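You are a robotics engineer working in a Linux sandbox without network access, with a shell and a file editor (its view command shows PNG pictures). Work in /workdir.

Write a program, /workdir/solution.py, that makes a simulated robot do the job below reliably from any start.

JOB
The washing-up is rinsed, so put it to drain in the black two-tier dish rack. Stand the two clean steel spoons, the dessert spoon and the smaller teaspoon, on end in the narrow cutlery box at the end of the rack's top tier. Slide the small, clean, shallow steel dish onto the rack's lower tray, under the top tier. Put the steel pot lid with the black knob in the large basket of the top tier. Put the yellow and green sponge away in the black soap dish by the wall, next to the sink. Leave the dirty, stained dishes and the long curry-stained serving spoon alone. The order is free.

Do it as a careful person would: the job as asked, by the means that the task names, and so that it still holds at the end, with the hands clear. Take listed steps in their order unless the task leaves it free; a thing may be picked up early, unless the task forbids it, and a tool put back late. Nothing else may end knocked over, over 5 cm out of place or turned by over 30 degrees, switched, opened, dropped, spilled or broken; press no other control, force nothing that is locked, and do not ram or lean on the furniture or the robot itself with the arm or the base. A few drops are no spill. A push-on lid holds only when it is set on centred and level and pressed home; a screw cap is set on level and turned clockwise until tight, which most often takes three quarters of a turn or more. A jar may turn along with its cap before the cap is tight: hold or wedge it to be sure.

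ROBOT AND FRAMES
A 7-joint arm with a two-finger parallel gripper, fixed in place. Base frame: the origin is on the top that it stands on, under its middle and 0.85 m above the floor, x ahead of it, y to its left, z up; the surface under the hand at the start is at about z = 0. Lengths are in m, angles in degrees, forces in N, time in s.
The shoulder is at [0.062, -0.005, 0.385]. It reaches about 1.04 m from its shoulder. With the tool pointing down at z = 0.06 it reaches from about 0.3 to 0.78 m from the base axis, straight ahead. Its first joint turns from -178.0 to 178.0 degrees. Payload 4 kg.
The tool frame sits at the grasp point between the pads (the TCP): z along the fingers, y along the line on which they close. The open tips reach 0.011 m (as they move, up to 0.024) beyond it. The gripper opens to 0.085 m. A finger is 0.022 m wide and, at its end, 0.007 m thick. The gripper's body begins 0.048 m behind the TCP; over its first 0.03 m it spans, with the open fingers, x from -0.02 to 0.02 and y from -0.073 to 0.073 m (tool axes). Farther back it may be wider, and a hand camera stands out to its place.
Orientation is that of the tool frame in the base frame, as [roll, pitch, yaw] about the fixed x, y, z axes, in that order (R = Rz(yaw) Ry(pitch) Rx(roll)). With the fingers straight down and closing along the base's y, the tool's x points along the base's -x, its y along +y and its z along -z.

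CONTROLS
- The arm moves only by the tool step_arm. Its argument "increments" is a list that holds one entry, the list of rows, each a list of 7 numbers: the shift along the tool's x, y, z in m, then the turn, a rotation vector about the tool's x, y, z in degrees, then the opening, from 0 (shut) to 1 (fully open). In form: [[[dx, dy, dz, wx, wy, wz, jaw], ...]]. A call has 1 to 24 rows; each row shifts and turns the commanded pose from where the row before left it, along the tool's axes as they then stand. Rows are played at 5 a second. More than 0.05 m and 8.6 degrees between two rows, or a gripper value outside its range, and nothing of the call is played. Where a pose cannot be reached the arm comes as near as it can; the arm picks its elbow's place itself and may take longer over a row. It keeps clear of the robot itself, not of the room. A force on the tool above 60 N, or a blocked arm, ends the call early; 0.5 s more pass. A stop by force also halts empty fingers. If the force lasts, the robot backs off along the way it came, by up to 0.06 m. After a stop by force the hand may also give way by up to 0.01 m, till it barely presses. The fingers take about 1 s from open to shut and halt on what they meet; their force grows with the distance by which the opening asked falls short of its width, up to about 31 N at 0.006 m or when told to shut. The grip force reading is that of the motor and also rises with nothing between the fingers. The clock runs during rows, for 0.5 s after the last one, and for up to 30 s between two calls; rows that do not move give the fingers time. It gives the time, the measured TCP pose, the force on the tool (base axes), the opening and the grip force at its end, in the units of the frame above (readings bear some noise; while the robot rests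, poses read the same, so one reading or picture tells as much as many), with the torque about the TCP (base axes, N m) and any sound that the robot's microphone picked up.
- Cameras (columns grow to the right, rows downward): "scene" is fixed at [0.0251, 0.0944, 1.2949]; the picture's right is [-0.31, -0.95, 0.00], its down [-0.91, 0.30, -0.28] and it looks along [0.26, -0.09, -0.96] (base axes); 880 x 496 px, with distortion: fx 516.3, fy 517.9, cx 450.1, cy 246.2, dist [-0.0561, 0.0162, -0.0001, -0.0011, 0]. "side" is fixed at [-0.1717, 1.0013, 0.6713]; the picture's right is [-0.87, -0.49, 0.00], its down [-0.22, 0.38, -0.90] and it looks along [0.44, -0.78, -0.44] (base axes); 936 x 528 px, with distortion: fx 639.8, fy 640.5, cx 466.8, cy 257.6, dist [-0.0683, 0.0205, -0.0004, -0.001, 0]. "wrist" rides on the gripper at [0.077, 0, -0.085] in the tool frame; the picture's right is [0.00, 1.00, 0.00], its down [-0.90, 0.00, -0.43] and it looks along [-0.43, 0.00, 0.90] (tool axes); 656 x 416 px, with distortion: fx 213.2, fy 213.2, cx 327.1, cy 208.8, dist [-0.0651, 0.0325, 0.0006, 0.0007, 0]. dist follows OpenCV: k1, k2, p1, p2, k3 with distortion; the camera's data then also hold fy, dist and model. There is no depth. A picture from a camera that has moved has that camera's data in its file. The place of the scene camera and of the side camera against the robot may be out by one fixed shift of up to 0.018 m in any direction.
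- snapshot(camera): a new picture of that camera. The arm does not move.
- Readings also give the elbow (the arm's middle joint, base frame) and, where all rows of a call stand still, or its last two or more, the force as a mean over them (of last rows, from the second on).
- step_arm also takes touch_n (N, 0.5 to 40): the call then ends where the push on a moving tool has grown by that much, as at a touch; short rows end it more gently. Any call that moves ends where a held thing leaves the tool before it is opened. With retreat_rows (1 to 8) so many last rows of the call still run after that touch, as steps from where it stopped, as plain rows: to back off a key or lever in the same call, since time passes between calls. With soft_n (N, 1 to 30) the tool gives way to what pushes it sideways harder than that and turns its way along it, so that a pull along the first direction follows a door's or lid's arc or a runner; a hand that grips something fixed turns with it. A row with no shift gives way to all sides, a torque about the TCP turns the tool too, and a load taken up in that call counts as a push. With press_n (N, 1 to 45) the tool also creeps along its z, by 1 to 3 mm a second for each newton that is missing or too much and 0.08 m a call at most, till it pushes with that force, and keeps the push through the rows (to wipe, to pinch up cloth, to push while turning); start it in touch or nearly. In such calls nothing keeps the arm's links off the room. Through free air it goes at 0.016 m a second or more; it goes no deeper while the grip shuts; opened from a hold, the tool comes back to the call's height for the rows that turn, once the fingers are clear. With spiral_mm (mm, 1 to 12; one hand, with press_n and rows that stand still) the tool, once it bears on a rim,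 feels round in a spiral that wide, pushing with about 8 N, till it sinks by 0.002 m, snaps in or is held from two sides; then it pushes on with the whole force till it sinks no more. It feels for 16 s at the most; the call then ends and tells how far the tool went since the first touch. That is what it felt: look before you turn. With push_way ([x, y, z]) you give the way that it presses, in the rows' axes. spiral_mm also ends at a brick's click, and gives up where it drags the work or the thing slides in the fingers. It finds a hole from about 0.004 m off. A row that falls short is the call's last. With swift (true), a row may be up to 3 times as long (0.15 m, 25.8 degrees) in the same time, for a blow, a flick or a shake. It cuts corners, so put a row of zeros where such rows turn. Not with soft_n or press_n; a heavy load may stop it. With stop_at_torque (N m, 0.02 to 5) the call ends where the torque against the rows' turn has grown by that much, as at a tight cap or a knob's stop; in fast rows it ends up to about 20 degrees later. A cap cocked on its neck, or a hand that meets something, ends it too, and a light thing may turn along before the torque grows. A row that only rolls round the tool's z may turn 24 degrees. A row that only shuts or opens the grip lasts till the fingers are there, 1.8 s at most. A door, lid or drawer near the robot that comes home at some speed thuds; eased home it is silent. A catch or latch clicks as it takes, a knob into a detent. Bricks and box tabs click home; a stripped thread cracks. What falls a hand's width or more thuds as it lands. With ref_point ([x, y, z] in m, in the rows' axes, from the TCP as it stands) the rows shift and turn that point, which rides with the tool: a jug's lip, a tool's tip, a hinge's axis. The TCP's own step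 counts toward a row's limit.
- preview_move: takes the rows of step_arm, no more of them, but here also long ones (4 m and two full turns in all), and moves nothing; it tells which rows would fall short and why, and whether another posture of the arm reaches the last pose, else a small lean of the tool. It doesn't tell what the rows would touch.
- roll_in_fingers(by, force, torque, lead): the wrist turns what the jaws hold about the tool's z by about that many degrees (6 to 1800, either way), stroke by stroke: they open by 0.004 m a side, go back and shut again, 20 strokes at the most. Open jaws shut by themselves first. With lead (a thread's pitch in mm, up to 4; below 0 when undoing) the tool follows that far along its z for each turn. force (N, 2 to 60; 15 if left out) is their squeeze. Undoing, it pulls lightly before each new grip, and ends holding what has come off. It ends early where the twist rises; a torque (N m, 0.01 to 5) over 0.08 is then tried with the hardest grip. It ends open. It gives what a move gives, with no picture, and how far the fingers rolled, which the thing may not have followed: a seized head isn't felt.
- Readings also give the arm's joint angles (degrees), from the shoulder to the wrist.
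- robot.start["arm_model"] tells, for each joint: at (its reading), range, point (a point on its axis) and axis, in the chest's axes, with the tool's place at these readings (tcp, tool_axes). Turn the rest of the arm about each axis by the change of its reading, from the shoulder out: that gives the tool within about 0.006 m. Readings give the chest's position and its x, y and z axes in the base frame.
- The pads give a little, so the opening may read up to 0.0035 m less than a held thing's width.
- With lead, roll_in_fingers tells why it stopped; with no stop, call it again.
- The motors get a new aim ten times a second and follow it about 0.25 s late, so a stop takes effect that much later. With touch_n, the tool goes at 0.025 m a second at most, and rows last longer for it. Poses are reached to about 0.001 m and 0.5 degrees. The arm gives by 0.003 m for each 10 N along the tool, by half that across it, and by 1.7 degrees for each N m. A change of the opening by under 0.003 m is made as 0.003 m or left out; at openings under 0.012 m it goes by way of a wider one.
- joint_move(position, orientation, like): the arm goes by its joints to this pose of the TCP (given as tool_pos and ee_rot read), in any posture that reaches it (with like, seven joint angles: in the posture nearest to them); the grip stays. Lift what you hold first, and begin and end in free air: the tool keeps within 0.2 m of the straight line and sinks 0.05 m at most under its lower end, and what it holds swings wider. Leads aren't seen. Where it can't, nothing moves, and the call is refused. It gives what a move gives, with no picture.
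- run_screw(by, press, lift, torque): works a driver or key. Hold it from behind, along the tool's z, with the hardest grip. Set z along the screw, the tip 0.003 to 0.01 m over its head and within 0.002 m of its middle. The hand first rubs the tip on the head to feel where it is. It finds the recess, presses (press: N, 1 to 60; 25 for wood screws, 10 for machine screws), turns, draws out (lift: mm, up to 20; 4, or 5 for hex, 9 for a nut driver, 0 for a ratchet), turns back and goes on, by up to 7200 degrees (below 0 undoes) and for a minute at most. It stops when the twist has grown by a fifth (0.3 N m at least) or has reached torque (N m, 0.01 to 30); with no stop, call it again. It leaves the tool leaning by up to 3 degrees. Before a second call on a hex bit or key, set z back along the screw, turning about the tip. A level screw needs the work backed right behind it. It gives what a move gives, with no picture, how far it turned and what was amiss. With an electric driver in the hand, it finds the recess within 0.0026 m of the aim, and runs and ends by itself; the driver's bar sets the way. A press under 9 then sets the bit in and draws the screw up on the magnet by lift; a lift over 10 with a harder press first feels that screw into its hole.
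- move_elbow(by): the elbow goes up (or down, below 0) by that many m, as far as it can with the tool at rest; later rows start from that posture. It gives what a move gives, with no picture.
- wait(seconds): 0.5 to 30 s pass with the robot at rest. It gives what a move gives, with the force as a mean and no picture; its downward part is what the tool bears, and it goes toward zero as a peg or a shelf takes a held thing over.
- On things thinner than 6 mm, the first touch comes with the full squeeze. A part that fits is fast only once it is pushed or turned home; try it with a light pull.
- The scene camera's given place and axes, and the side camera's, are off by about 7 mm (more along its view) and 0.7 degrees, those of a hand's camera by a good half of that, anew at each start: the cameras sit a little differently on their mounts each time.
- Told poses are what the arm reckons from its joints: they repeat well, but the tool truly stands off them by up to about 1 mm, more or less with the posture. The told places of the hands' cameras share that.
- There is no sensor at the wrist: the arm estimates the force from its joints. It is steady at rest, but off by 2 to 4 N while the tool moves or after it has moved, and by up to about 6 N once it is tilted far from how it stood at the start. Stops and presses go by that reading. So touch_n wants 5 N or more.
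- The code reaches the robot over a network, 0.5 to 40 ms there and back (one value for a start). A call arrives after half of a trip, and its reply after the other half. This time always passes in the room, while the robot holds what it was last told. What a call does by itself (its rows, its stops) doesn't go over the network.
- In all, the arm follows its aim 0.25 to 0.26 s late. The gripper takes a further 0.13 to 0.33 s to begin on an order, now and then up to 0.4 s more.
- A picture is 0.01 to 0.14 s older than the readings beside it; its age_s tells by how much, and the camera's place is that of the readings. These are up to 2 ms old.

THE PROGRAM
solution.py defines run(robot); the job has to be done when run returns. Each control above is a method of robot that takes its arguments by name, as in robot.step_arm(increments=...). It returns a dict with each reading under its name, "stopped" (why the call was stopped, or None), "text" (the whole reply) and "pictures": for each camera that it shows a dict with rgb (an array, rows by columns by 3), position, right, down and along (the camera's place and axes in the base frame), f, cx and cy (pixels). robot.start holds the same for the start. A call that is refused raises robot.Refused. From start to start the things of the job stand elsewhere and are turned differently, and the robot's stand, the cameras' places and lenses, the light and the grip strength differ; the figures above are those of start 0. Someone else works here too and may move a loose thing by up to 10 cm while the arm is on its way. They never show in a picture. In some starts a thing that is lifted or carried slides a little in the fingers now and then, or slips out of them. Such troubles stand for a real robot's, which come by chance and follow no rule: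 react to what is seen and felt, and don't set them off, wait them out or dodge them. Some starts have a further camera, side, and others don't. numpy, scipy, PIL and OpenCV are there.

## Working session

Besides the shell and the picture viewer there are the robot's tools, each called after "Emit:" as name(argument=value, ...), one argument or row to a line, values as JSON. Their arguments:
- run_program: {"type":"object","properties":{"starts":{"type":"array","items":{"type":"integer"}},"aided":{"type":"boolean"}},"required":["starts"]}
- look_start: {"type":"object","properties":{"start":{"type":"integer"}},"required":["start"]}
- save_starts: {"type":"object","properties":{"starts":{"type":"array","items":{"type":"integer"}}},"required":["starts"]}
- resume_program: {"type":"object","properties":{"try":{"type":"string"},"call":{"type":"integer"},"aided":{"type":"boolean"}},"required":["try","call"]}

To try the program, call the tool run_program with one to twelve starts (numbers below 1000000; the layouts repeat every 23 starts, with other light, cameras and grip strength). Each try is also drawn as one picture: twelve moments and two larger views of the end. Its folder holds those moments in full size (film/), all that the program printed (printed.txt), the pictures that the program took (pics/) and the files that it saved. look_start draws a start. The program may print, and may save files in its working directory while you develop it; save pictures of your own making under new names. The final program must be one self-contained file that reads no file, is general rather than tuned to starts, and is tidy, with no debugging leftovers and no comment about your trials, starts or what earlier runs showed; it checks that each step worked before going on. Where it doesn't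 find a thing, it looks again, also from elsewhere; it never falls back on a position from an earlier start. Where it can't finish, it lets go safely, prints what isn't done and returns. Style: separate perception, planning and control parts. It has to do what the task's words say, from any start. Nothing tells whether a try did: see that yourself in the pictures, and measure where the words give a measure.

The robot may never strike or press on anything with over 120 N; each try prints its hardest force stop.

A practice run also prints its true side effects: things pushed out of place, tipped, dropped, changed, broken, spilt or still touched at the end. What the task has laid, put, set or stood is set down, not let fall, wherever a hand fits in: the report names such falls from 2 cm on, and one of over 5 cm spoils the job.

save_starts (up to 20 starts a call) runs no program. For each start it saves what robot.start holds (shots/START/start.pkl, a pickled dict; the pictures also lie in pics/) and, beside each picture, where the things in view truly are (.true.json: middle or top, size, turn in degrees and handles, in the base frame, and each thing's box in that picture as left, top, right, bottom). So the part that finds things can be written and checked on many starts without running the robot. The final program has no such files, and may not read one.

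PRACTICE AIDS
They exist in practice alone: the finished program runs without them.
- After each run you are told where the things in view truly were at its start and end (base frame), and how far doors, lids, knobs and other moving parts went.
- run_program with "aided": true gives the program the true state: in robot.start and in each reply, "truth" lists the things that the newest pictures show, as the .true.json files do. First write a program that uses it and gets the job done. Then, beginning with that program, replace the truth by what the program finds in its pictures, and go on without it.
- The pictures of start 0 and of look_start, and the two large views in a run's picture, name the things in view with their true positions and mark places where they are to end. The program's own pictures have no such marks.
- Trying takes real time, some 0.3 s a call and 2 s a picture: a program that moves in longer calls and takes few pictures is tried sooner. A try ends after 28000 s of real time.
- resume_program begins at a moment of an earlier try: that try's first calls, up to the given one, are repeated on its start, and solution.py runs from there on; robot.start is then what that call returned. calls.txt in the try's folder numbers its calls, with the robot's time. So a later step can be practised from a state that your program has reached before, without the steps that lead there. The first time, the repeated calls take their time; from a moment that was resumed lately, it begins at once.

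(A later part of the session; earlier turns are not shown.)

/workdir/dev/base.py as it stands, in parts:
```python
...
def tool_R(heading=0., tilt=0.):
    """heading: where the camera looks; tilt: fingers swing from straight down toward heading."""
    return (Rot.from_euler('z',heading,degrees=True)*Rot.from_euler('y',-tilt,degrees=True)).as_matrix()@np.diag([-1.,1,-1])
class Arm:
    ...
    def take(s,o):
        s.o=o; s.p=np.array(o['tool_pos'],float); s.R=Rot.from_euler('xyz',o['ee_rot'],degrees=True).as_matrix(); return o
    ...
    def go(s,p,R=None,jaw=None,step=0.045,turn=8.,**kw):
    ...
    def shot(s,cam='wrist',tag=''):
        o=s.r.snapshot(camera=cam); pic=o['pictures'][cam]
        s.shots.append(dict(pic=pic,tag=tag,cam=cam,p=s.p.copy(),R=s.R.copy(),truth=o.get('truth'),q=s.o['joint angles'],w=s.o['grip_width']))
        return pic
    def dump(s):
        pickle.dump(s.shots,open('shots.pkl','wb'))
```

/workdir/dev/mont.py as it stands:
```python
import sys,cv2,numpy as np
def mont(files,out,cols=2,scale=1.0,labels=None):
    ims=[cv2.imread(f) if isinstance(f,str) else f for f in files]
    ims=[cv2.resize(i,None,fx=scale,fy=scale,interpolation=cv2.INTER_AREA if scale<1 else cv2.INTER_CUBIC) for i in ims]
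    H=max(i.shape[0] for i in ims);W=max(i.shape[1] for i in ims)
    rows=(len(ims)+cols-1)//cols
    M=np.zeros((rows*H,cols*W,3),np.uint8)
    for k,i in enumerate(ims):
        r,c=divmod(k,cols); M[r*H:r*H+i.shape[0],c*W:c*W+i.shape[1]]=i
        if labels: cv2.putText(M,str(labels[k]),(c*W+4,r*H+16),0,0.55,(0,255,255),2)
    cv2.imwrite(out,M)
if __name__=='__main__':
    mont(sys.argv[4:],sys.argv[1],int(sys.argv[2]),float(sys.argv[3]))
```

View /workdir/runs/003_start0/film.png

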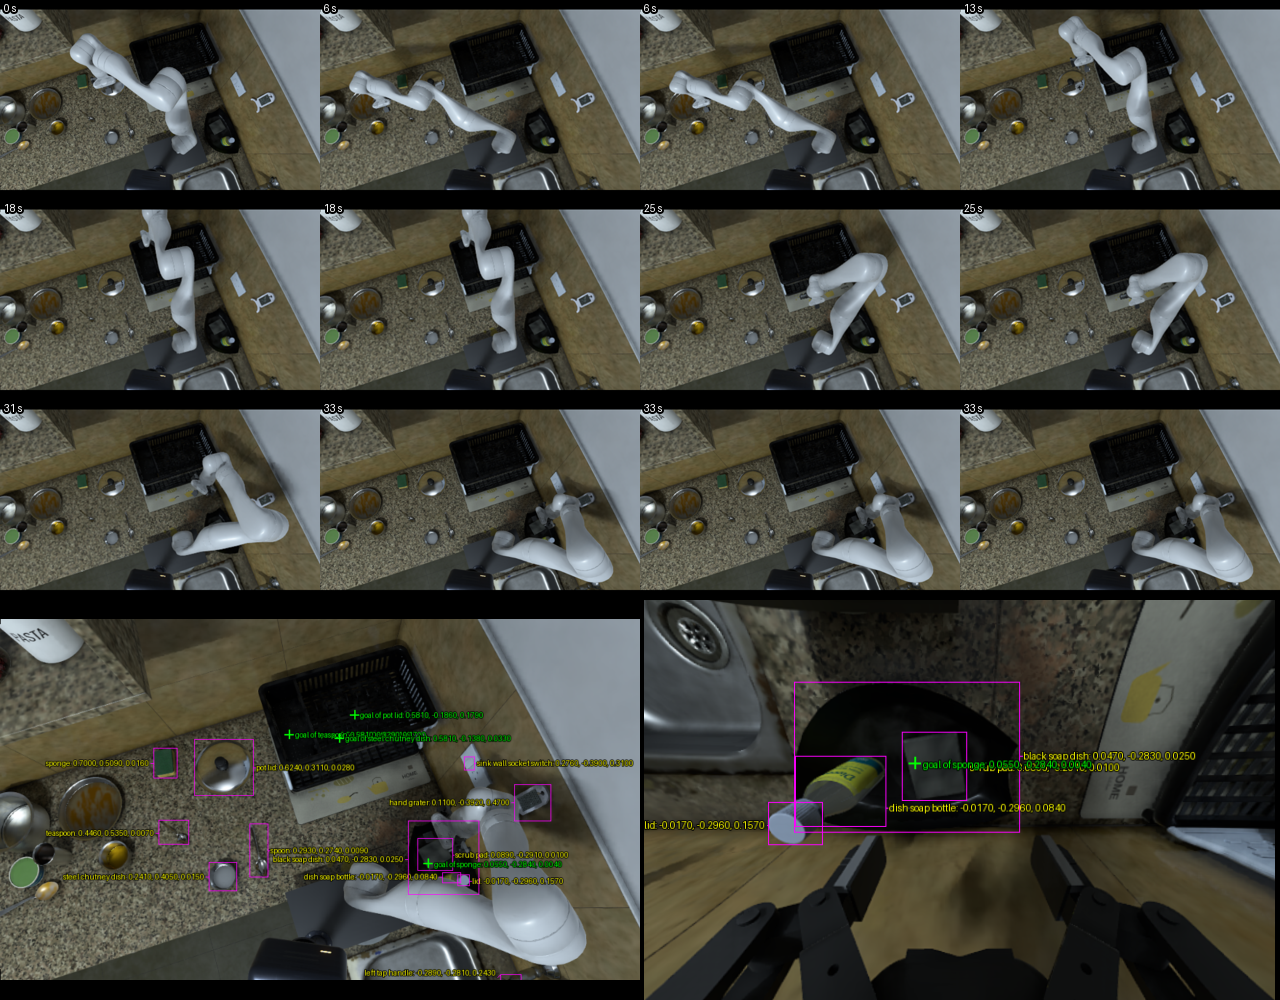

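```bash
cd /workdir; R=runs/003_start0/pics; python3 dev/mont.py dev/m1.png 2 1.2 $R/{002,004,006,008,011,013}_wrist.png;  python3 - <<'E'
import cv2,sys,numpy as np
sys.path.insert(0,'dev')
from mont import mont
R='runs/003_start0/pics/'
ims=[(255*(cv2.imread(R+f'{k}_wrist.png')/255.)**0.55).astype(np.uint8) for k in ['019','021','023','026','028','035']]
mont(ims,'dev/m2.png',2,1.2)
E
```

```text
(no output)
```

View /workdir/dev/m1.png

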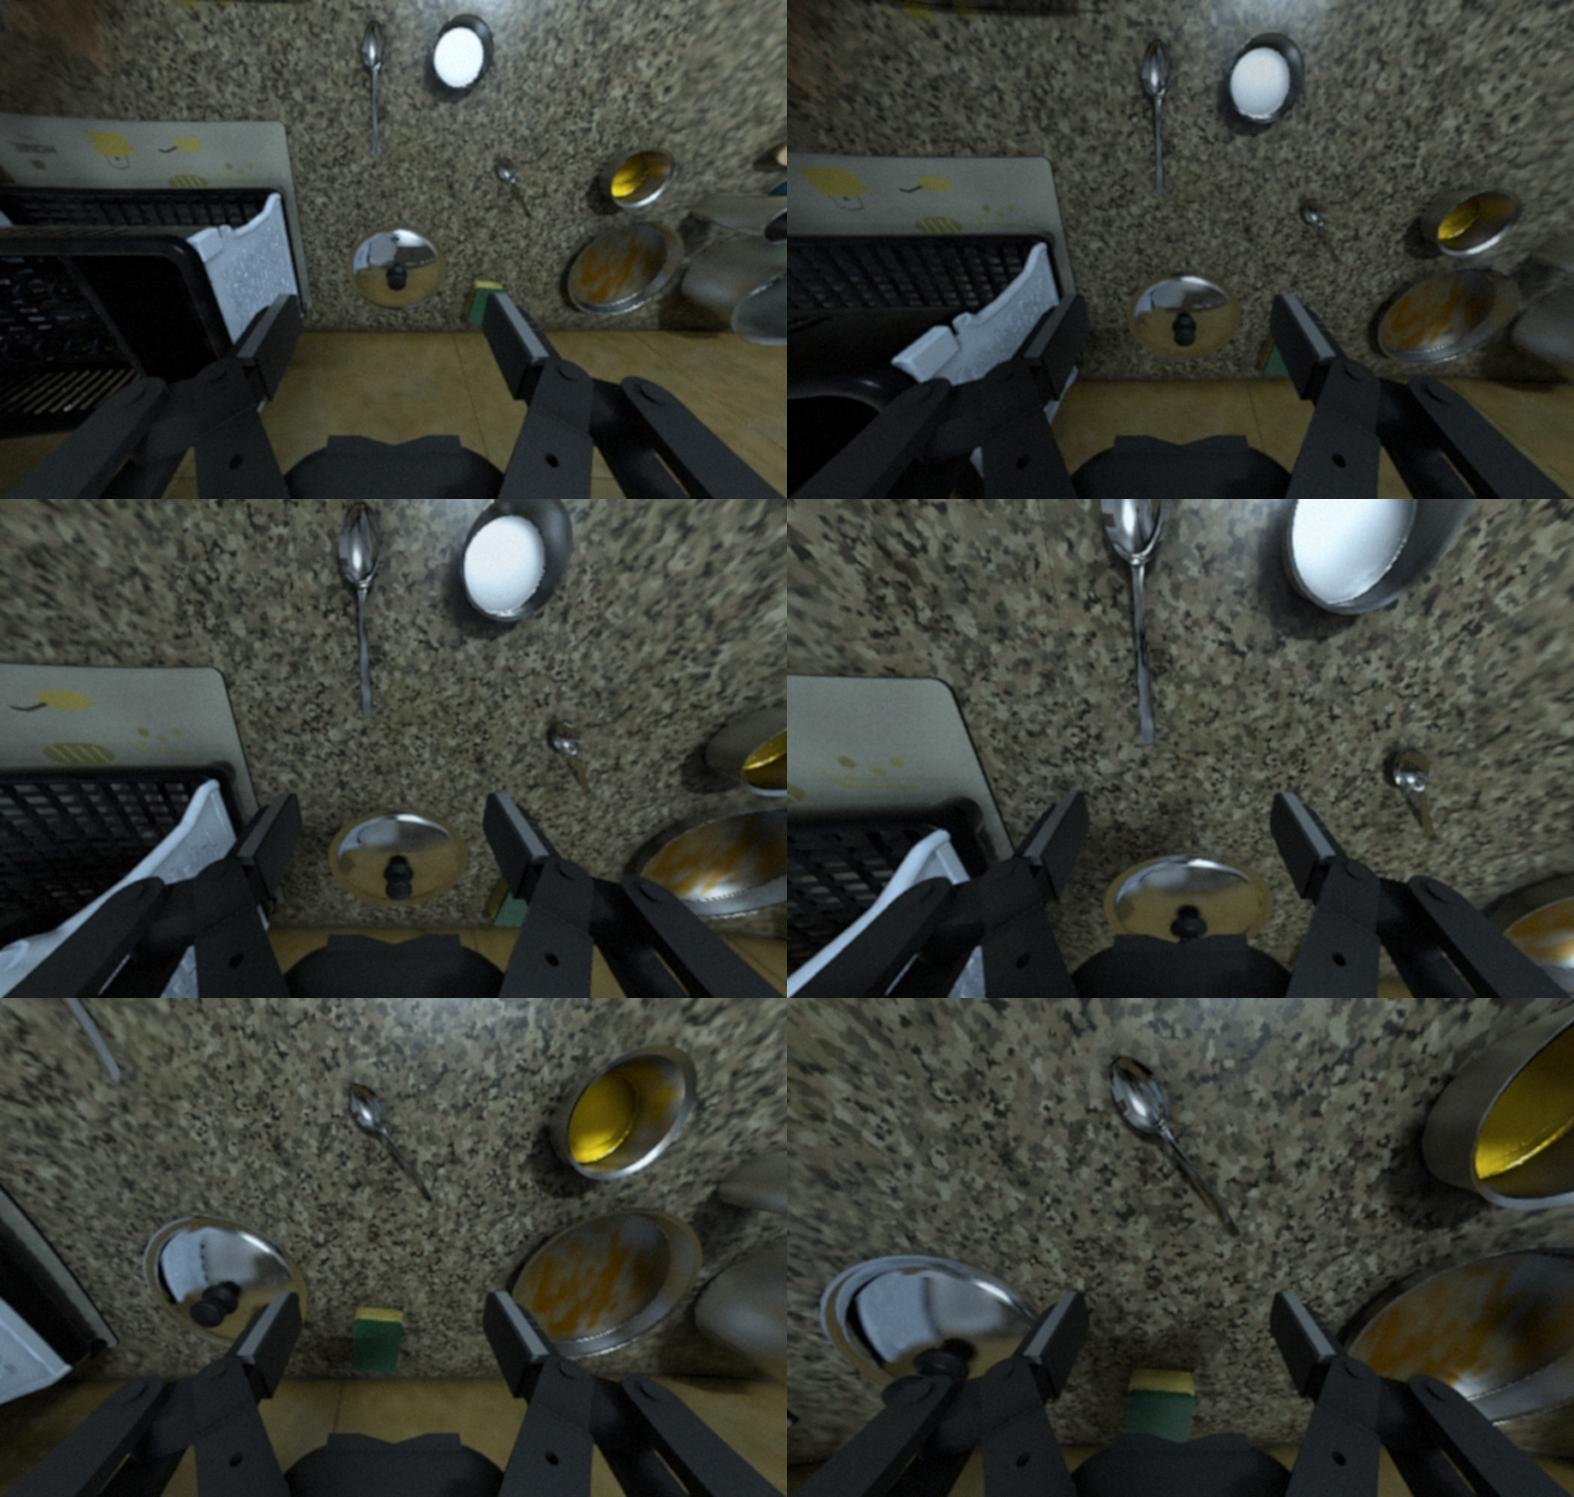

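View /workdir/dev/m2.png

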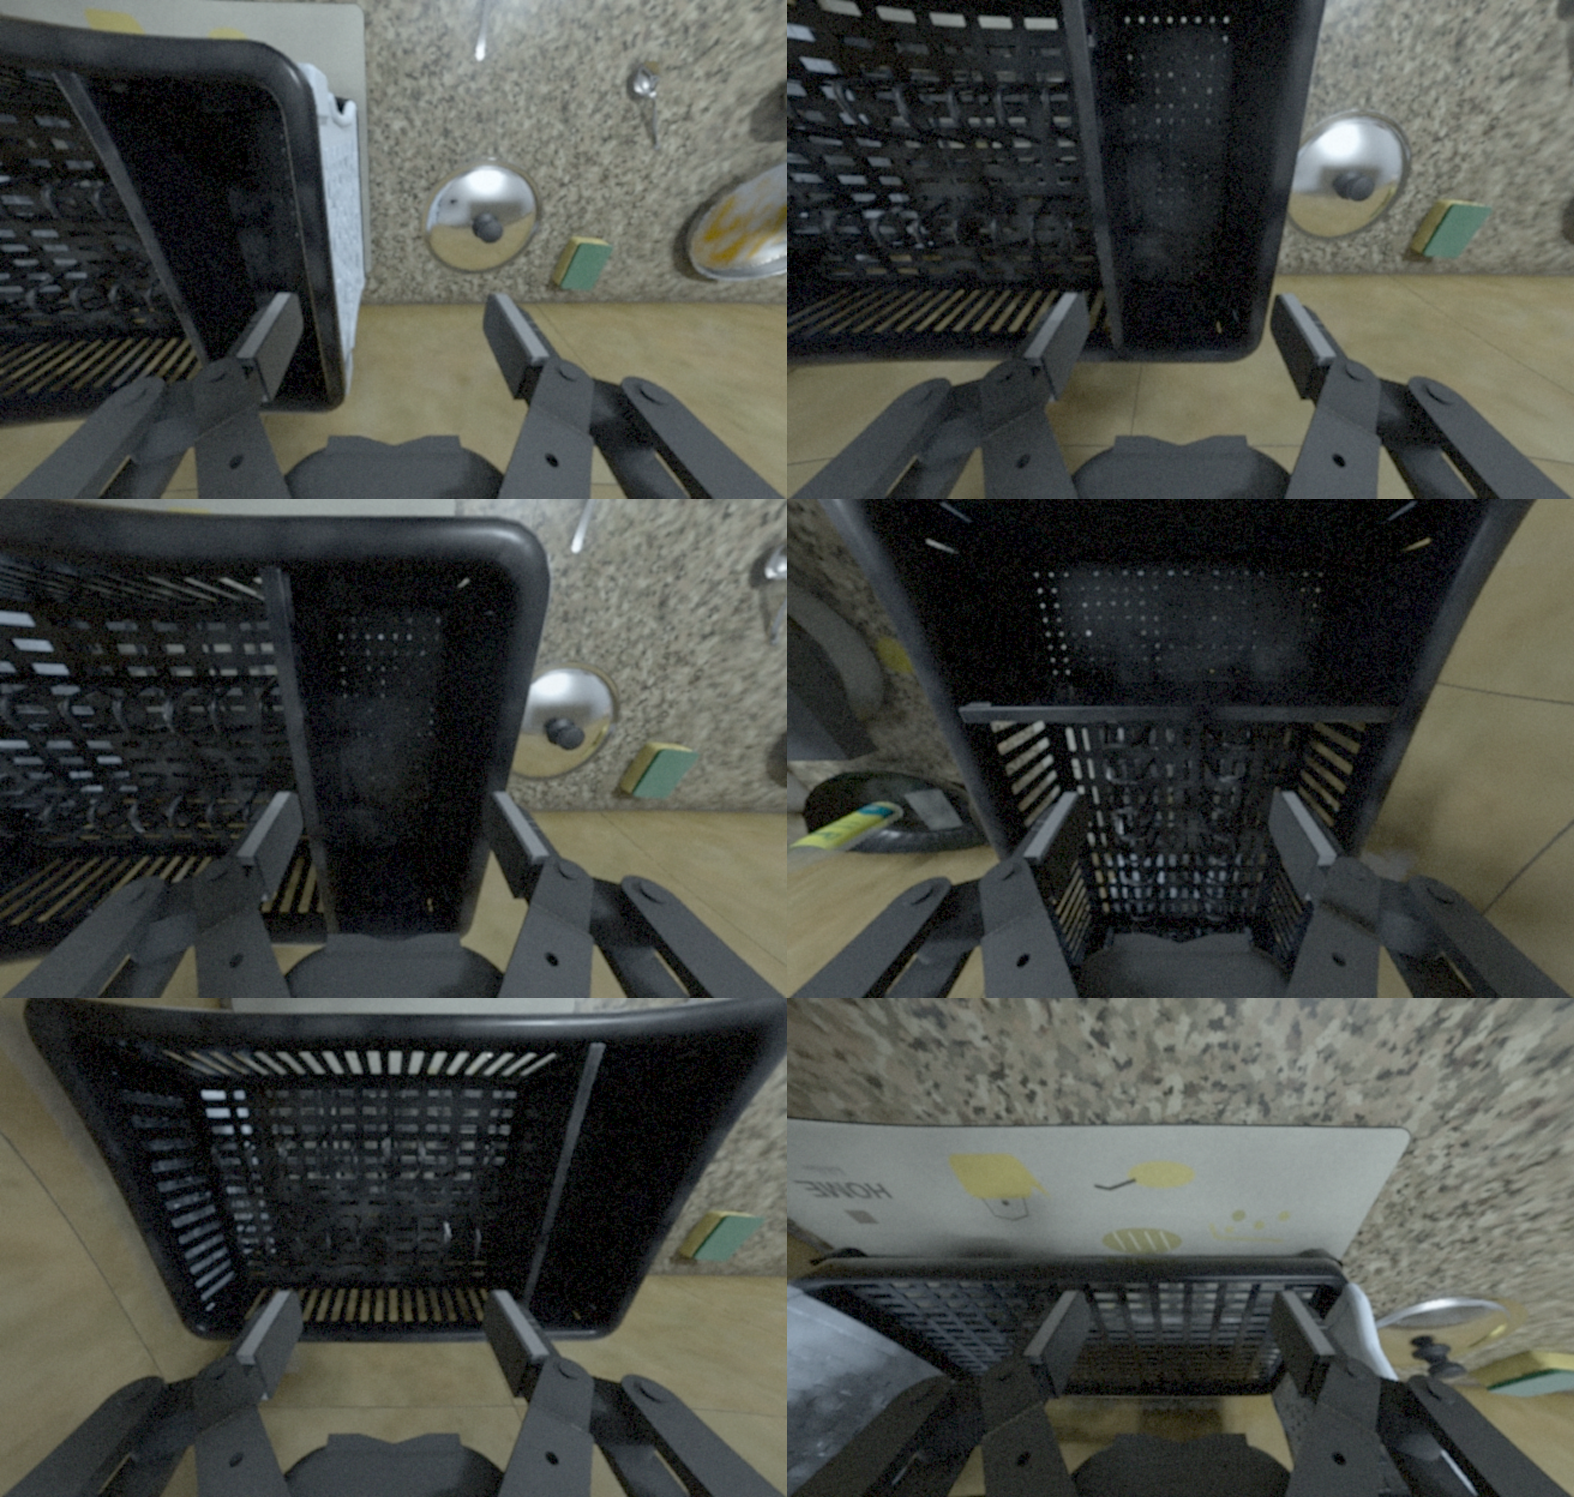

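```bash
cd /workdir; cat > dev/cam.py <<'E'
import numpy as np,cv2,json,pickle
class Cam:
    def __init__(s,p):
        s.rgb=p.get('rgb'); s.c=np.array(p['position'],float); s.A=np.array([p['right'],p['down'],p['along']],float)
        s.K=np.array([[p['f'],0,p['cx']],[0,p.get('fy',p['f']),p['cy']],[0,0,1.]]); s.d=np.array(p.get('dist',[0]*5),float)
    def proj(s,P):
        P=np.asarray(P,float); q=(P-s.c)@s.A.T; z=np.maximum(q[...,2],1e-6); x=q[...,0]/z;y=q[...,1]/z
        r2=x*x+y*y;k1,k2,p1,p2,k3=s.d; g=1+k1*r2+k2*r2*r2+k3*r2**3
        return np.stack([(x*g+2*p1*x*y+p2*(r2+2*x*x))*s.K[0,0]+s.K[0,2],(y*g+p1*(r2+2*y*y)+2*p2*x*y)*s.K[1,1]+s.K[1,2]],-1)
    def ray(s,uv):
        n=cv2.undistortPointsIter(np.array(uv,float).reshape(-1,1,2),s.K,s.d,None,None,(3,50,1e-9)).reshape(-1,2)
        d=np.c_[n,np.ones(len(n))]@s.A; return d/np.linalg.norm(d,axis=1,keepdims=True)
    def hit(s,uv,z=0,axis=2):
        d=s.ray(uv); return s.c+d*((z-s.c[axis])/d[:,axis])[:,None]
    def ortho(s,x0,x1,y0,y1,z,res,img=None):
        X,Y=np.meshgrid(np.arange(x1,x0,-res),np.arange(y1,y0,-res),indexing='ij')
        uv=s.proj(np.stack([X,Y,np.full_like(X,z)],-1)).astype(np.float32)
        return cv2.remap(s.rgb if img is None else img,uv[...,0],uv[...,1],cv2.INTER_LINEAR)
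def load(f):
    p=json.load(open(f+'.json')); p['rgb']=cv2.imread(f+'.png')[...,::-1].copy(); return Cam(p)
def tri(obs):
    A=np.zeros((3,3));b=np.zeros(3);L=[]
    for c,uv in obs:
        d=c.ray(uv)[0];M=np.eye(3)-np.outer(d,d);A+=M;b+=M@c.c;L.append((M,c.c))
    P=np.linalg.solve(A,b); return np.round(P,4),np.round([np.linalg.norm(M@(P-c)) for M,c in L],4)
def gam(i,g=0.55): return (255*(i/255.)**g).astype(np.uint8)
def save(f,rgb): cv2.imwrite(f,rgb[...,::-1])
E
python3 - <<'E'
import sys; sys.path.insert(0,'dev')
from cam import *
S=lambda i,c: load(f'shots/{i}/pics/000_{c}')
# shelf front corner, starts with same stand (2,4,5)
print('shelf top corner',tri([(S(2,'scene'),(208,204)),(S(4,'scene'),(258,356)),(S(5,'scene'),(454,424)),(S(2,'side'),((1160-842)/.9,9/.9)),(S(5,'side'),((1120-842)/.9,(481-475)/.9))]))
print('shelf bottom corner',tri([(S(2,'side'),((1160-842)/.9,21/.9)),(S(5,'side'),((1120-842)/.9,(503-475)/.9)),(S(2,'scene'),(208,204))]))
R='runs/003_start0/pics/'
c=load(R+'002_wrist'); print('wall',c.hit([(400/1.2,333/1.2),(600/1.2,332/1.2)]))
c=load(R+'011_wrist'); print('wall',c.hit([(400/1.2,(1383-998)/1.2),(600/1.2,(1380-998)/1.2)]))
T=[s['truth'] for s in pickle.load(open('runs/003_start0/shots.pkl','rb'))]
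seen={}
for t in T:
    for x in t: seen[x['name']]=x
for n in seen: print(seen[n])
ims=[]
for k in ['019','021','023','026','028']:
    c=load(R+k+'_wrist'); o=gam(c.ortho(0.40,0.76,-0.12,0.14,0.272,0.0008))
    for y in np.arange(-0.10,0.14,0.02): cv2.line(o,(int((0.14-y)/.0008),0),(int((0.14-y)/.0008),8),(255,255,0)); 
    for x in np.arange(0.40,0.76,0.02): cv2.line(o,(0,int((0.76-x)/.0008)),(8,int((0.76-x)/.0008)),(255,255,0))
    ims.append(o)
save('dev/m1.png',np.hstack(ims))
E
```

```text
shelf top corner (array([0.478 , 0.2927, 0.7156]), array([0.0098, 0.0107, 0.0117, 0.0192, 0.0121]))
shelf bottom corner (array([0.4868, 0.2954, 0.6828]), array([0.012 , 0.0103, 0.0022]))
wall [[8.00809254e-01 3.17787977e-01 5.55111512e-17]
 [8.01922443e-01 8.28332315e-01 0.00000000e+00]]
wall [[0.81198566 0.54253515 0.        ]
 [0.81148655 0.8866404  0.        ]]
{'name': 'spoon', 'centre': [0.293, 0.274, 0.009], 'size': [0.189, 0.039, 0.018], 'yaw': 179.0, 'tilt': 0, 'foot_top_z': [0.0, 0.018], 'handles': [[0.319, 0.274, 0.008]]}
{'name': 'dish rack cutlery box', 'top': [0.581, 0.039, 0.179], 'size': [0.236, 0.084], 'yaw': 180.0}
{'name': 'teaspoon', 'centre': [0.446, 0.535, 0.007], 'size': [0.14, 0.029, 0.014], 'yaw': -144.0, 'tilt': 0, 'foot_top_z': [0.0, 0.014], 'handles': [[0.462, 0.546, 0.007]]}
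{'name': 'steel chutney dish', 'centre': [0.241, 0.405, 0.015], 'size': [0.092, 0.09, 0.03], 'yaw': 68.0, 'tilt': 0, 'foot_top_z': [0.0, 0.03]}
{'name': 'dish rack lower tray', 'top': [0.581, -0.138, 0.033], 'size': [0.25, 0.44], 'yaw': 180.0}
{'name': 'pot lid', 'centre': [0.624, 0.311, 0.028], 'size': [0.216, 0.216, 0.056], 'yaw': 101.0, 'tilt': 0, 'foot_top_z': [0.0, 0.056], 'handles': [[0.624, 0.311, 0.049]]}
{'name': 'dish rack top basket', 'top': [0.581, -0.186, 0.179], 'size': [0.236, 0.34], 'yaw': 180.0}
{'name': 'sponge', 'centre': [0.7, 0.509, 0.016], 'corners': [[0.741, 0.474, 0.003], [0.748, 0.534, 0.003], [0.659, 0.544, 0.029], [0.652, 0.484, 0.003]], 'top_z': 0.032}
{'name': 'black soap dish', 'centre': [0.047, -0.283, 0.025], 'size': [0.311, 0.2, 0.05], 'yaw': 180.0, 'tilt': 0, 'foot_top_z': [0.0, 0.05]}
{'name': 'canister', 'centre': [0.65, 0.43, 0.773], 'size': [0.106, 0.106, 0.135], 'yaw': -97.0, 'tilt': 0, 'foot_top_z': [0.705, 0.84]}
{'name': 'dal bowl', 'centre': [0.418, 0.735, 0.022], 'size': [0.102, 0.099, 0.043], 'yaw': 180.0, 'tilt': 0, 'foot_top_z': [0.0, 0.043]}
{'name': 'curry plate', 'centre': [0.618, 0.8, 0.012], 'size': [0.232, 0.226, 0.024], 'yaw': 180.0, 'tilt': 0, 'foot_top_z': [0.0, 0.024]}
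{'name': 'tea tumbler', 'centre': [0.478, 0.925, 0.051], 'size': [0.074, 0.072, 0.102], 'yaw': 180.0, 'tilt': 0, 'foot_top_z': [0.0, 0.102]}
{'name': 'dish rack', 'centre': [0.581, -0.138, 0.138], 'size': [0.292, 0.492, 0.269], 'yaw': 180.0, 'tilt': 0, 'foot_top_z': [0.004, 0.273]}
{'name': 'drying mat', 'centre': [0.527, -0.133, 0.002], 'size': [0.396, 0.5, 0.004], 'yaw': 180.0, 'tilt': 0, 'foot_top_z': [0.0, 0.004]}
{'name': 'sink wall socket switch', 'centre': [0.276, -0.39, 0.31], 'handles': [[0.276, -0.385, 0.297], [0.276, -0.388, 0.325]], 'moves': 'turns', 'axis': [-1.0, 0.0, 0.0], 'pivot': [0.276, -0.392, 0.31], 'now': -7.0, 'shut_open': [-7.0, 7.0]}
{'name': 'hand grater', 'centre': [0.11, -0.392, 0.47], 'size': [0.074, 0.006, 0.163], 'yaw': 180.0, 'tilt': 3, 'foot_top_z': [0.389, 0.552]}
{'name': 'scrub pad', 'centre': [0.089, -0.291, 0.01], 'corners': [[0.059, -0.341, 0.011], [0.133, -0.329, 0.011], [0.119, -0.241, 0.01], [0.045, -0.253, 0.011]], 'top_z': 0.016}
{'name': 'lid', 'centre': [-0.017, -0.296, 0.157], 'size': [0.029, 0.029, 0.022], 'yaw': -178.0, 'tilt': 0, 'foot_top_z': [0.146, 0.168]}
{'name': 'dish soap bottle', 'centre': [-0.017, -0.296, 0.084], 'size': [0.058, 0.043, 0.16], 'yaw': -178.0, 'tilt': 0, 'foot_top_z': [0.004, 0.164]}
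{'name': 'left tap handle', 'centre': [-0.289, -0.281, 0.243], 'handles': [[-0.289, -0.27, 0.264]], 'moves': 'turns', 'axis': [0.0, 1.0, 0.0], 'pivot': [-0.289, -0.301, 0.238], 'now': 0.0, 'shut_open': [0.0, 90.0]}
```

View /workdir/dev/m1.png

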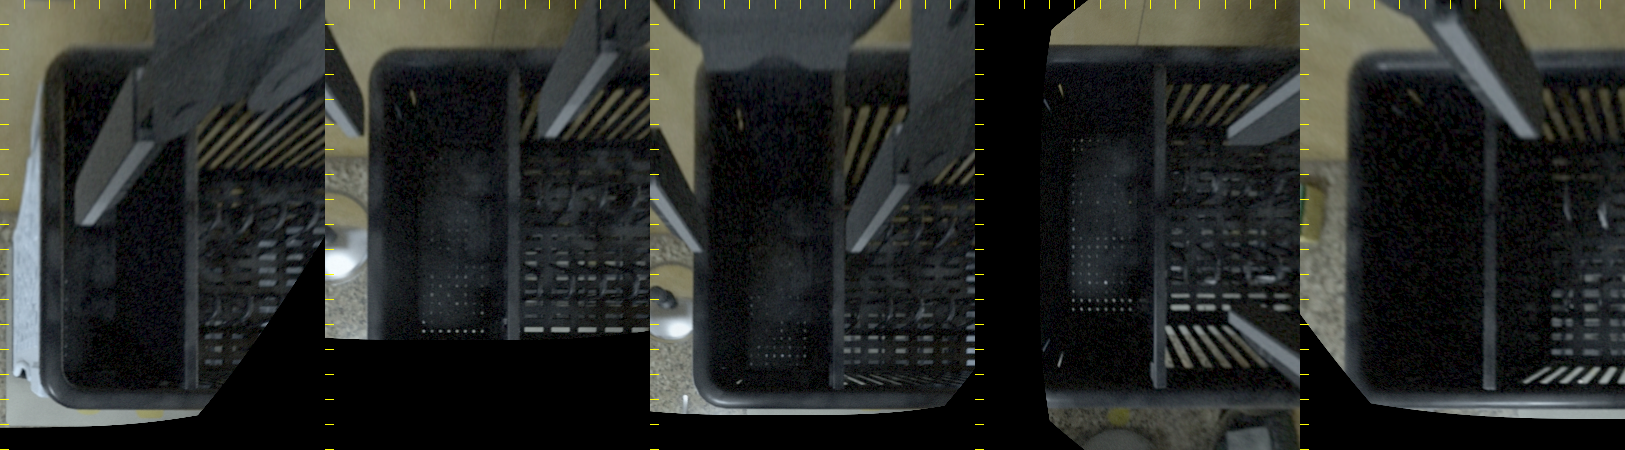

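```bash
cd /workdir
python3 - <<'E'
import pickle,numpy as np
from scipy.spatial.transform import Rotation as Rot
np.set_printoptions(precision=4,suppress=True)
for i in (0,2,7):
    s=pickle.load(open(f'shots/{i}/start.pkl','rb'));m=s['arm_model']
    P=np.array(m['point'])+s['chest position'];A=np.array(m['axis']);tcp=np.array(m['tcp'])+s['chest position'];T=np.array(m['tool_axes']).T
    for j in range(6,-1,-1):
        R=Rot.from_rotvec(-np.radians(m['at'][j])*A[j]/np.linalg.norm(A[j])).as_matrix()
        P[j+1:]=(P[j+1:]-P[j])@R.T+P[j];A[j+1:]=A[j+1:]@R.T;tcp=R@(tcp-P[j])+P[j];T=R@T
    print(np.c_[P,A],tcp,T,m['range'],sep='\n')
E
```

```text
[[ 0.06    0.0002  0.2564  0.      0.      1.    ]
 [ 0.06   -0.0052  0.3847  0.0001  1.      0.    ]
 [ 0.0601 -0.0115  0.5951 -0.0001  0.0001 -1.    ]
 [ 0.06   -0.0052  0.8055  0.0001  1.      0.    ]
 [ 0.0601  0.0012  1.014  -0.      0.     -1.    ]
 [ 0.06    0.0014  1.1199  0.0001  1.      0.    ]
 [ 0.06    0.0015  1.2874 -0.0001  0.0001 -1.    ]]
[0.06   0.0015 1.4294]
[[-1.     -0.0002  0.0001]
 [ 0.0001 -1.     -0.0001]
 [ 0.0001 -0.0001  1.    ]]
[[-175.0, 175.0], [-126.0, 126.0], [-175.0, 175.0], [2.0, 145.0], [-175.0, 175.0], [-117.0, 117.0], [-175.0, 175.0]]
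[[ 0.0599 -0.0002  0.2565  0.      0.      1.    ]
 [ 0.0599 -0.0055  0.3848  0.0001  0.9999  0.    ]
 [ 0.0599 -0.012   0.5952  0.      0.     -1.    ]
 [ 0.0598 -0.0056  0.8056  0.0001  1.      0.    ]
 [ 0.0598  0.0009  1.0141  0.0001  0.     -1.    ]
 [ 0.0598  0.001   1.12    0.0001  1.      0.    ]
 [ 0.0599  0.0011  1.2874  0.      0.     -1.    ]]
[0.0599 0.0011 1.4295]
[[-1.     -0.0002 -0.    ]
 [ 0.0002 -1.     -0.    ]
 [-0.     -0.      1.    ]]
[[-175.0, 175.0], [-126.0, 126.0], [-175.0, 175.0], [2.0, 145.0], [-175.0, 175.0], [-117.0, 117.0], [-175.0, 175.0]]
[[ 0.06    0.0002  0.2566  0.      0.      1.    ]
 [ 0.06   -0.0052  0.3849  0.      1.      0.    ]
 [ 0.06   -0.0115  0.5954 -0.      0.     -1.    ]
 [ 0.06   -0.0052  0.8057  0.0001  1.     -0.    ]
 [ 0.06    0.0013  1.0141 -0.0002 -0.     -1.    ]
 [ 0.06    0.0014  1.1201  0.      0.9999 -0.0001]
 [ 0.06    0.0016  1.2876 -0.     -0.     -1.    ]]
[0.06   0.0015 1.4296]
[[-1. -0.  0.]
 [ 0. -1.  0.]
 [ 0.  0.  1.]]
[[-175.0, 175.0], [-126.0, 126.0], [-175.0, 175.0], [2.0, 145.0], [-175.0, 175.0], [-117.0, 117.0], [-175.0, 175.0]]
```

```bash
cd /workdir; cat > dev/kin.py <<'E'
def spin(axis, angle):
    """Rotation matrices about a unit axis by angles in radians (any batch shape)."""
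    x, y, z = axis
    k = np.array([[0, -z, y], [z, 0, -x], [-y, x, 0]], float)
    a = np.asarray(angle, float)[..., None, None]
    return np.eye(3) + np.sin(a) * k + (1 - np.cos(a)) * (k @ k)


def unit(v):
    v = np.asarray(v, float)
    return v / np.maximum(np.linalg.norm(v, axis=-1, keepdims=True), 1e-12)


class Kinematics:
    """Forward and inverse kinematics from the robot's own arm model. Angles in radians."""

    def __init__(self, start):
        model, chest = start["arm_model"], np.array(start["chest position"], float)
        points, axes = np.array(model["point"]) + chest, unit(model["axis"])
        tcp, tool = np.array(model["tcp"]) + chest, np.array(model["tool_axes"]).T
        for j in range(6, -1, -1):
            back = spin(axes[j], -np.radians(model["at"][j]))
            points[j + 1:] = (points[j + 1:] - points[j]) @ back.T + points[j]
            axes[j + 1:] = axes[j + 1:] @ back.T
            tcp, tool = back @ (tcp - points[j]) + points[j], back @ tool
        self.axes, self.tool = np.round(axes), np.round(tool)
        self.points = np.vstack([points, tcp])
        self.limits = np.radians(model["range"])
        self.shoulder = np.array([points[0, 0], points[0, 1], points[1, 2]])
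        self.upper, self.fore = points[3, 2] - points[1, 2], points[5, 2] - points[3, 2]
        self.hand = tcp[2] - points[5, 2]

    def forward(self, q):
        """Joint points followed by the TCP (n, 8, 3), joint axes (n, 7, 3) and tool rotation (n, 3, 3)."""
        q = np.atleast_2d(q)
        turn = np.broadcast_to(np.eye(3), (len(q), 3, 3))
        points, axes = [np.broadcast_to(self.points[0], (len(q), 3))], []
        for j in range(7):
            axes.append(turn @ self.axes[j])
            turn = turn @ spin(self.axes[j], q[:, j])
            points.append(points[-1] + turn @ (self.points[j + 1] - self.points[j]))
        return np.stack(points, 1), np.stack(axes, 1), turn @ self.tool

    def follow(self, q, position, rotation, steps=3):
        """Least joint motion from postures q to a tool pose, and the error that is left (m)."""
        q = np.array(np.atleast_2d(q), float)
        for step in range(steps + 1):
            points, axes, tool = self.forward(q)
            turn = Rot.from_matrix(rotation @ tool.transpose(0, 2, 1)).as_rotvec()
            error = np.hstack([position - points[:, 7], 0.3 * turn])
            if step == steps:
                return q, np.linalg.norm(error, axis=1)
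            jac = np.concatenate([np.cross(axes, points[:, 7:] - points[:, :7]), 0.3 * axes], 2)
            gram = jac.transpose(0, 2, 1) @ jac + 1e-5 * np.eye(6)
            q += (jac @ np.linalg.solve(gram, error[..., None]))[..., 0]

    def slack(self, q):
        """Distance to the nearest joint limit."""
        return np.minimum(q - self.limits[:, 0], self.limits[:, 1] - q).min(-1)

    def postures(self, position, rotation, swivels=np.radians(np.arange(-75, 76, 7.5))):
        """Postures that reach a tool pose, one for each elbow swivel and wrist branch within the limits."""
        reach = position - self.hand * rotation[:, 2] - self.shoulder
        span = np.linalg.norm(reach)
        bend = (span ** 2 - self.upper ** 2 - self.fore ** 2) / (2 * self.upper * self.fore)
        if abs(bend) >= 1:
            return np.zeros((0, 7))
        along = (span ** 2 + self.upper ** 2 - self.fore ** 2) / (2 * span)
        line = reach / span
        up = unit([0, 0, 1] - line[2] * line)
        elbow = along * line + np.sqrt(self.upper ** 2 - along ** 2) * (spin(line, swivels) @ up)
        q = np.zeros((len(elbow), 7))
        q[:, 0], q[:, 1] = np.arctan2(elbow[:, 1], elbow[:, 0]), np.arccos(elbow[:, 2] / self.upper)
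        turn = spin(self.axes[0], q[:, 0]) @ spin(self.axes[1], q[:, 1])
        fore = np.einsum("nji,nj->ni", turn, reach - elbow)
        q[:, 2], q[:, 3] = -np.arctan2(fore[:, 1], fore[:, 0]), np.arccos(bend)
        turn = turn @ spin(self.axes[2], q[:, 2]) @ spin(self.axes[3], q[:, 3])
        wrist = Rot.from_matrix(turn.transpose(0, 2, 1) @ rotation @ self.tool.T).as_euler("ZYZ")
        q[:, 4:] = wrist * [-1, 1, -1]
        flipped = q.copy()
        flipped[:, 4:] = q[:, 4:] * [1, -1, 1] - np.pi * np.sign(q[:, 4:]) * [1, 0, 1]
        q, error = self.follow(np.vstack([q, flipped]), position, rotation)
        return q[(error < 0.001) & (self.slack(q) > 0)]
E
cat > dev/t.py <<'E'
exec(open('dev/base.py').read()); exec(open('dev/kin.py').read())
np.set_printoptions(precision=3,suppress=True,linewidth=150)
K=Kinematics(pickle.load(open('shots/0/start.pkl','rb')))
for s in pickle.load(open('runs/003_start0/shots.pkl','rb'))[::3]:
    p,a,R=K.forward(np.radians(s['q'])); print((p[0,7]-s['p'])*1000, np.degrees(Rot.from_matrix(R[0].T@s['R']).magnitude()))
t=time.time(); q=K.postures(np.array([.51,-.2,.07]),tool_R(0,45)); print(time.time()-t); print(np.degrees(q))
print(np.degrees(K.postures(np.array([.1,.55,.35]),tool_R(30,0)))[::4])
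E
python3 dev/t.py
```

```text
[0.379 0.147 0.166] 0.07196183116861929
[0.575 0.116 0.001] 0.12757422604218385
[-0.135  0.401  0.229] 0.09921374345920385
[-0.134 -0.084 -0.173] 0.06931929512578593
[-0.444 -0.469 -0.469] 0.03886968474636496
[-0.514  0.121  0.051] 0.0721553265385341
[-0.067  0.026 -0.226] 0.0778549367825056
0.0024538040161132812
[[   5.867   89.611   68.352  132.427 -139.297  103.172  -50.493]
 [   3.327   84.567   63.135  132.364 -137.461   98.281  -44.623]
 [   0.318   79.793   57.641  132.285 -136.157   93.227  -38.992]
 [  -3.181   75.354   51.811  132.187 -135.358   88.071  -33.515]
 [  -7.194   71.317   45.593  132.069 -135.049   82.865  -28.109]
 [ -11.731   67.754   38.951  131.928 -135.227   77.657  -22.684]
 [ -16.79    64.74    31.869  131.763 -135.904   72.492  -17.144]
 [ -22.338   62.349   24.36   131.575 -137.111   67.413  -11.382]
 [ -28.307   60.65    16.479  131.366 -138.901   62.469   -5.277]
 [ -34.584   59.703    8.323  131.141 -141.351   57.721    1.308]
 [ -41.016   59.547    0.033  130.907 -144.564   53.247    8.523]
 [ -47.42    60.193   -8.227  130.674 -148.655   49.15    16.522]
 [ -53.617   61.622  -16.289  130.451 -153.732   45.561   25.438]
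 [ -59.45    63.779  -24.018  130.245 -159.844   42.634   35.339]
 [ -64.809   66.593  -31.323  130.061 -166.918   40.531   46.168]
 [ -69.635   69.979  -38.167  129.9   -174.705   39.395   57.69 ]
 [ -77.636   78.134  -50.525  129.646  169.39    40.293   81.078]
 [ -80.838   82.749  -56.124  129.551  162.243   42.253   92.01 ]
 [ -83.54    87.63   -61.415  129.474  156.069   45.053  102.02 ]
 [ -85.765   92.714  -66.46   129.413  150.967   48.526  111.032]
 [   5.843   89.558   68.423  132.368   40.784 -103.138  129.459]
 [   3.297   84.516   63.2    132.302   42.621  -98.244  135.328]
 [   0.284   79.745   57.701  132.22    43.928  -93.189  140.959]
 [  -3.222   75.31    51.865  132.121   44.731  -88.032  146.435]
 [  -7.241   71.276   45.641  132.002   45.044  -82.825  151.841]
 [ -11.785   67.718   38.993  131.862   44.871  -77.616  157.267]
 [ -16.851   64.71    31.905  131.698   44.199  -72.45   162.808]
 [ -22.407   62.325   24.39   131.512   42.997  -67.371  168.572]
 [ -28.383   60.633   16.503  131.306   41.211  -62.427  174.68 ]
 [ -41.105   59.55     0.048  130.857   35.552  -53.206 -171.506]
 [ -47.515   60.208   -8.214  130.631   31.459  -49.111 -163.495]
 [ -53.713   61.649  -16.276  130.418   26.376  -45.528 -154.565]
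 [ -59.543   63.819  -24.001  130.224   20.257  -42.611 -144.65 ]
 [ -64.897   66.645  -31.299  130.053   13.175  -40.522 -133.81 ]
 [ -69.714   70.04   -38.137  129.908    5.383  -39.403 -122.281]
 [ -73.978   73.922  -44.521  129.786   -2.688  -39.341 -110.478]
 [ -77.696   78.21   -50.488  129.685  -10.523  -40.338  -98.898]
 [ -80.889   82.829  -56.087  129.602  -17.667  -42.313  -87.977]
 [ -83.581   87.712  -61.378  129.536  -23.836  -45.124  -77.979]
 [ -85.796   92.794  -66.423  129.483  -28.934  -48.603  -68.983]]
[[ 119.396   58.542   91.488   68.691  -60.72   102.14   162.896]
 [ 114.348   44.833   61.762   68.457  -38.456   87.142  150.783]
 [  97.586   36.218   22.778   67.614  -13.492   78.669  133.828]
 [  74.227   37.52   -22.595   66.357   13.809   78.638  114.734]
 [  59.601   47.648  -60.434   65.591   40.07    86.924   97.914]
 [  55.996   61.048  -89.227   65.4     63.039  100.998   86.16 ]
 [ 116.611   48.027   69.88    68.469  135.725  -90.433  -25.746]
 [ 102.94    37.611   33.518   67.834  159.994  -80.077  -41.664]
 [  74.286   37.509  -22.6     66.363 -166.192  -78.642  -65.33 ]
 [  59.631   47.618  -60.445   65.644 -139.948  -86.908  -82.156]
 [  56.001   61.023  -89.244   65.485 -116.993 -100.983  -93.934]]
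```

```bash
cd /workdir; cat > dev/base2.py <<'E'
def jm(a,K,p,R,swivel=None,like=None):
    p=np.array(p,float)
    q0=np.radians(a.o['joint angles'])
    Q=K.postures(p,R) if swivel is None else K.postures(p,R,np.radians([swivel]))
    Q=Q[K.slack(Q)>0.05]
    q=Q[np.argmin(np.linalg.norm(Q-(q0 if like is None else np.radians(like)),axis=1))]
    t=a.o['time']
    o=a.take(a.r.joint_move(position=list(map(float,p)),orientation=list(map(float,Rot.from_matrix(R).as_euler('xyz',degrees=True))),like=list(map(float,np.degrees(q)))))
    print('jm',np.round(p,3),'->',o['tool_pos'],'rot err',round(np.degrees(Rot.from_matrix(R.T@a.R).magnitude()),2),'dq',np.round(o['joint angles']-np.degrees(q),1),'travel',np.round(np.degrees(np.abs(q-q0).max())),'dt',round(o['time']-t,1),'F',o['wrist_force'],o['stopped'] or '')
    return o
def still(a,n=3,jaw=None,**kw):
    if jaw is not None: a.jaw=jaw
    o=a.take(a.r.step_arm(increments=[[[0,0,0,0,0,0,a.jaw]]*n],**kw))
    print('still',o['tool_pos'],o['ee_rot'],'F',o['wrist_force'],'w',o['grip_width'],o['gripper_force'],'t',o['time'],o['stopped'] or '')
    return o
E
cat > dev/e2.py <<'E'
def run(robot):
    a=Arm(robot); K=Kinematics(robot.start)
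    o=jm(a,K,[0.15,0.52,0.36],tool_R(30),0); print(o['text'])
    still(a); still(a)
    a.shot('side','open')
    still(a,1,0.0); a.shot('side','closed'); a.shot('wrist','closed')
    jm(a,K,[0.15,0.52,0.36],tool_R(-60),0); a.shot('side','closed')
    still(a,1,0.3); a.shot('side','0.3'); a.shot('wrist','0.3')
    still(a,1,1); a.shot('side','open')
    jm(a,K,[0.12,0.6,0.46],tool_R(210,-26),15); a.shot('side','open')
    jm(a,K,[0.15,0.52,0.36],tool_R(-100),0)
    jm(a,K,[0.40,0.40,0.2],tool_R(-100),0); a.shot('wrist','cal')
    jm(a,K,[0.40,0.40,0.2],tool_R(-30),0); a.shot('wrist','cal')
    jm(a,K,[0.45,0.42,0.15],tool_R(0),0); a.shot('wrist','cal')
    jm(a,K,[0.40,0.42,0.12],tool_R(-60,-20),0); a.shot('wrist','cal')
    jm(a,K,[0.42,0.40,0.06],tool_R(-20),0); a.shot('wrist','cal')
    for jaw in (0.0,0.3,1.0):
        still(a,1,jaw)
        o=a.go([0.42,0.40,0.0],step=0.005,touch_n=5); print(o['text'][:300])
        still(a)
        a.go([0.42,0.40,0.04])
    still(a,1,0.3)
    for tilt in (20,35,45,52):
        a.go([0.42,0.40,0.08],tool_R(-20,tilt))
        o=a.go([0.42,0.40,0.0],step=0.005,touch_n=5)
        if tilt>40: a.shot('side','tilt')
        a.go([0.42,0.40,0.08])
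    a.dump()
E
cat dev/base.py dev/kin.py dev/base2.py dev/e2.py > solution.py
```

```text
(no output)
```

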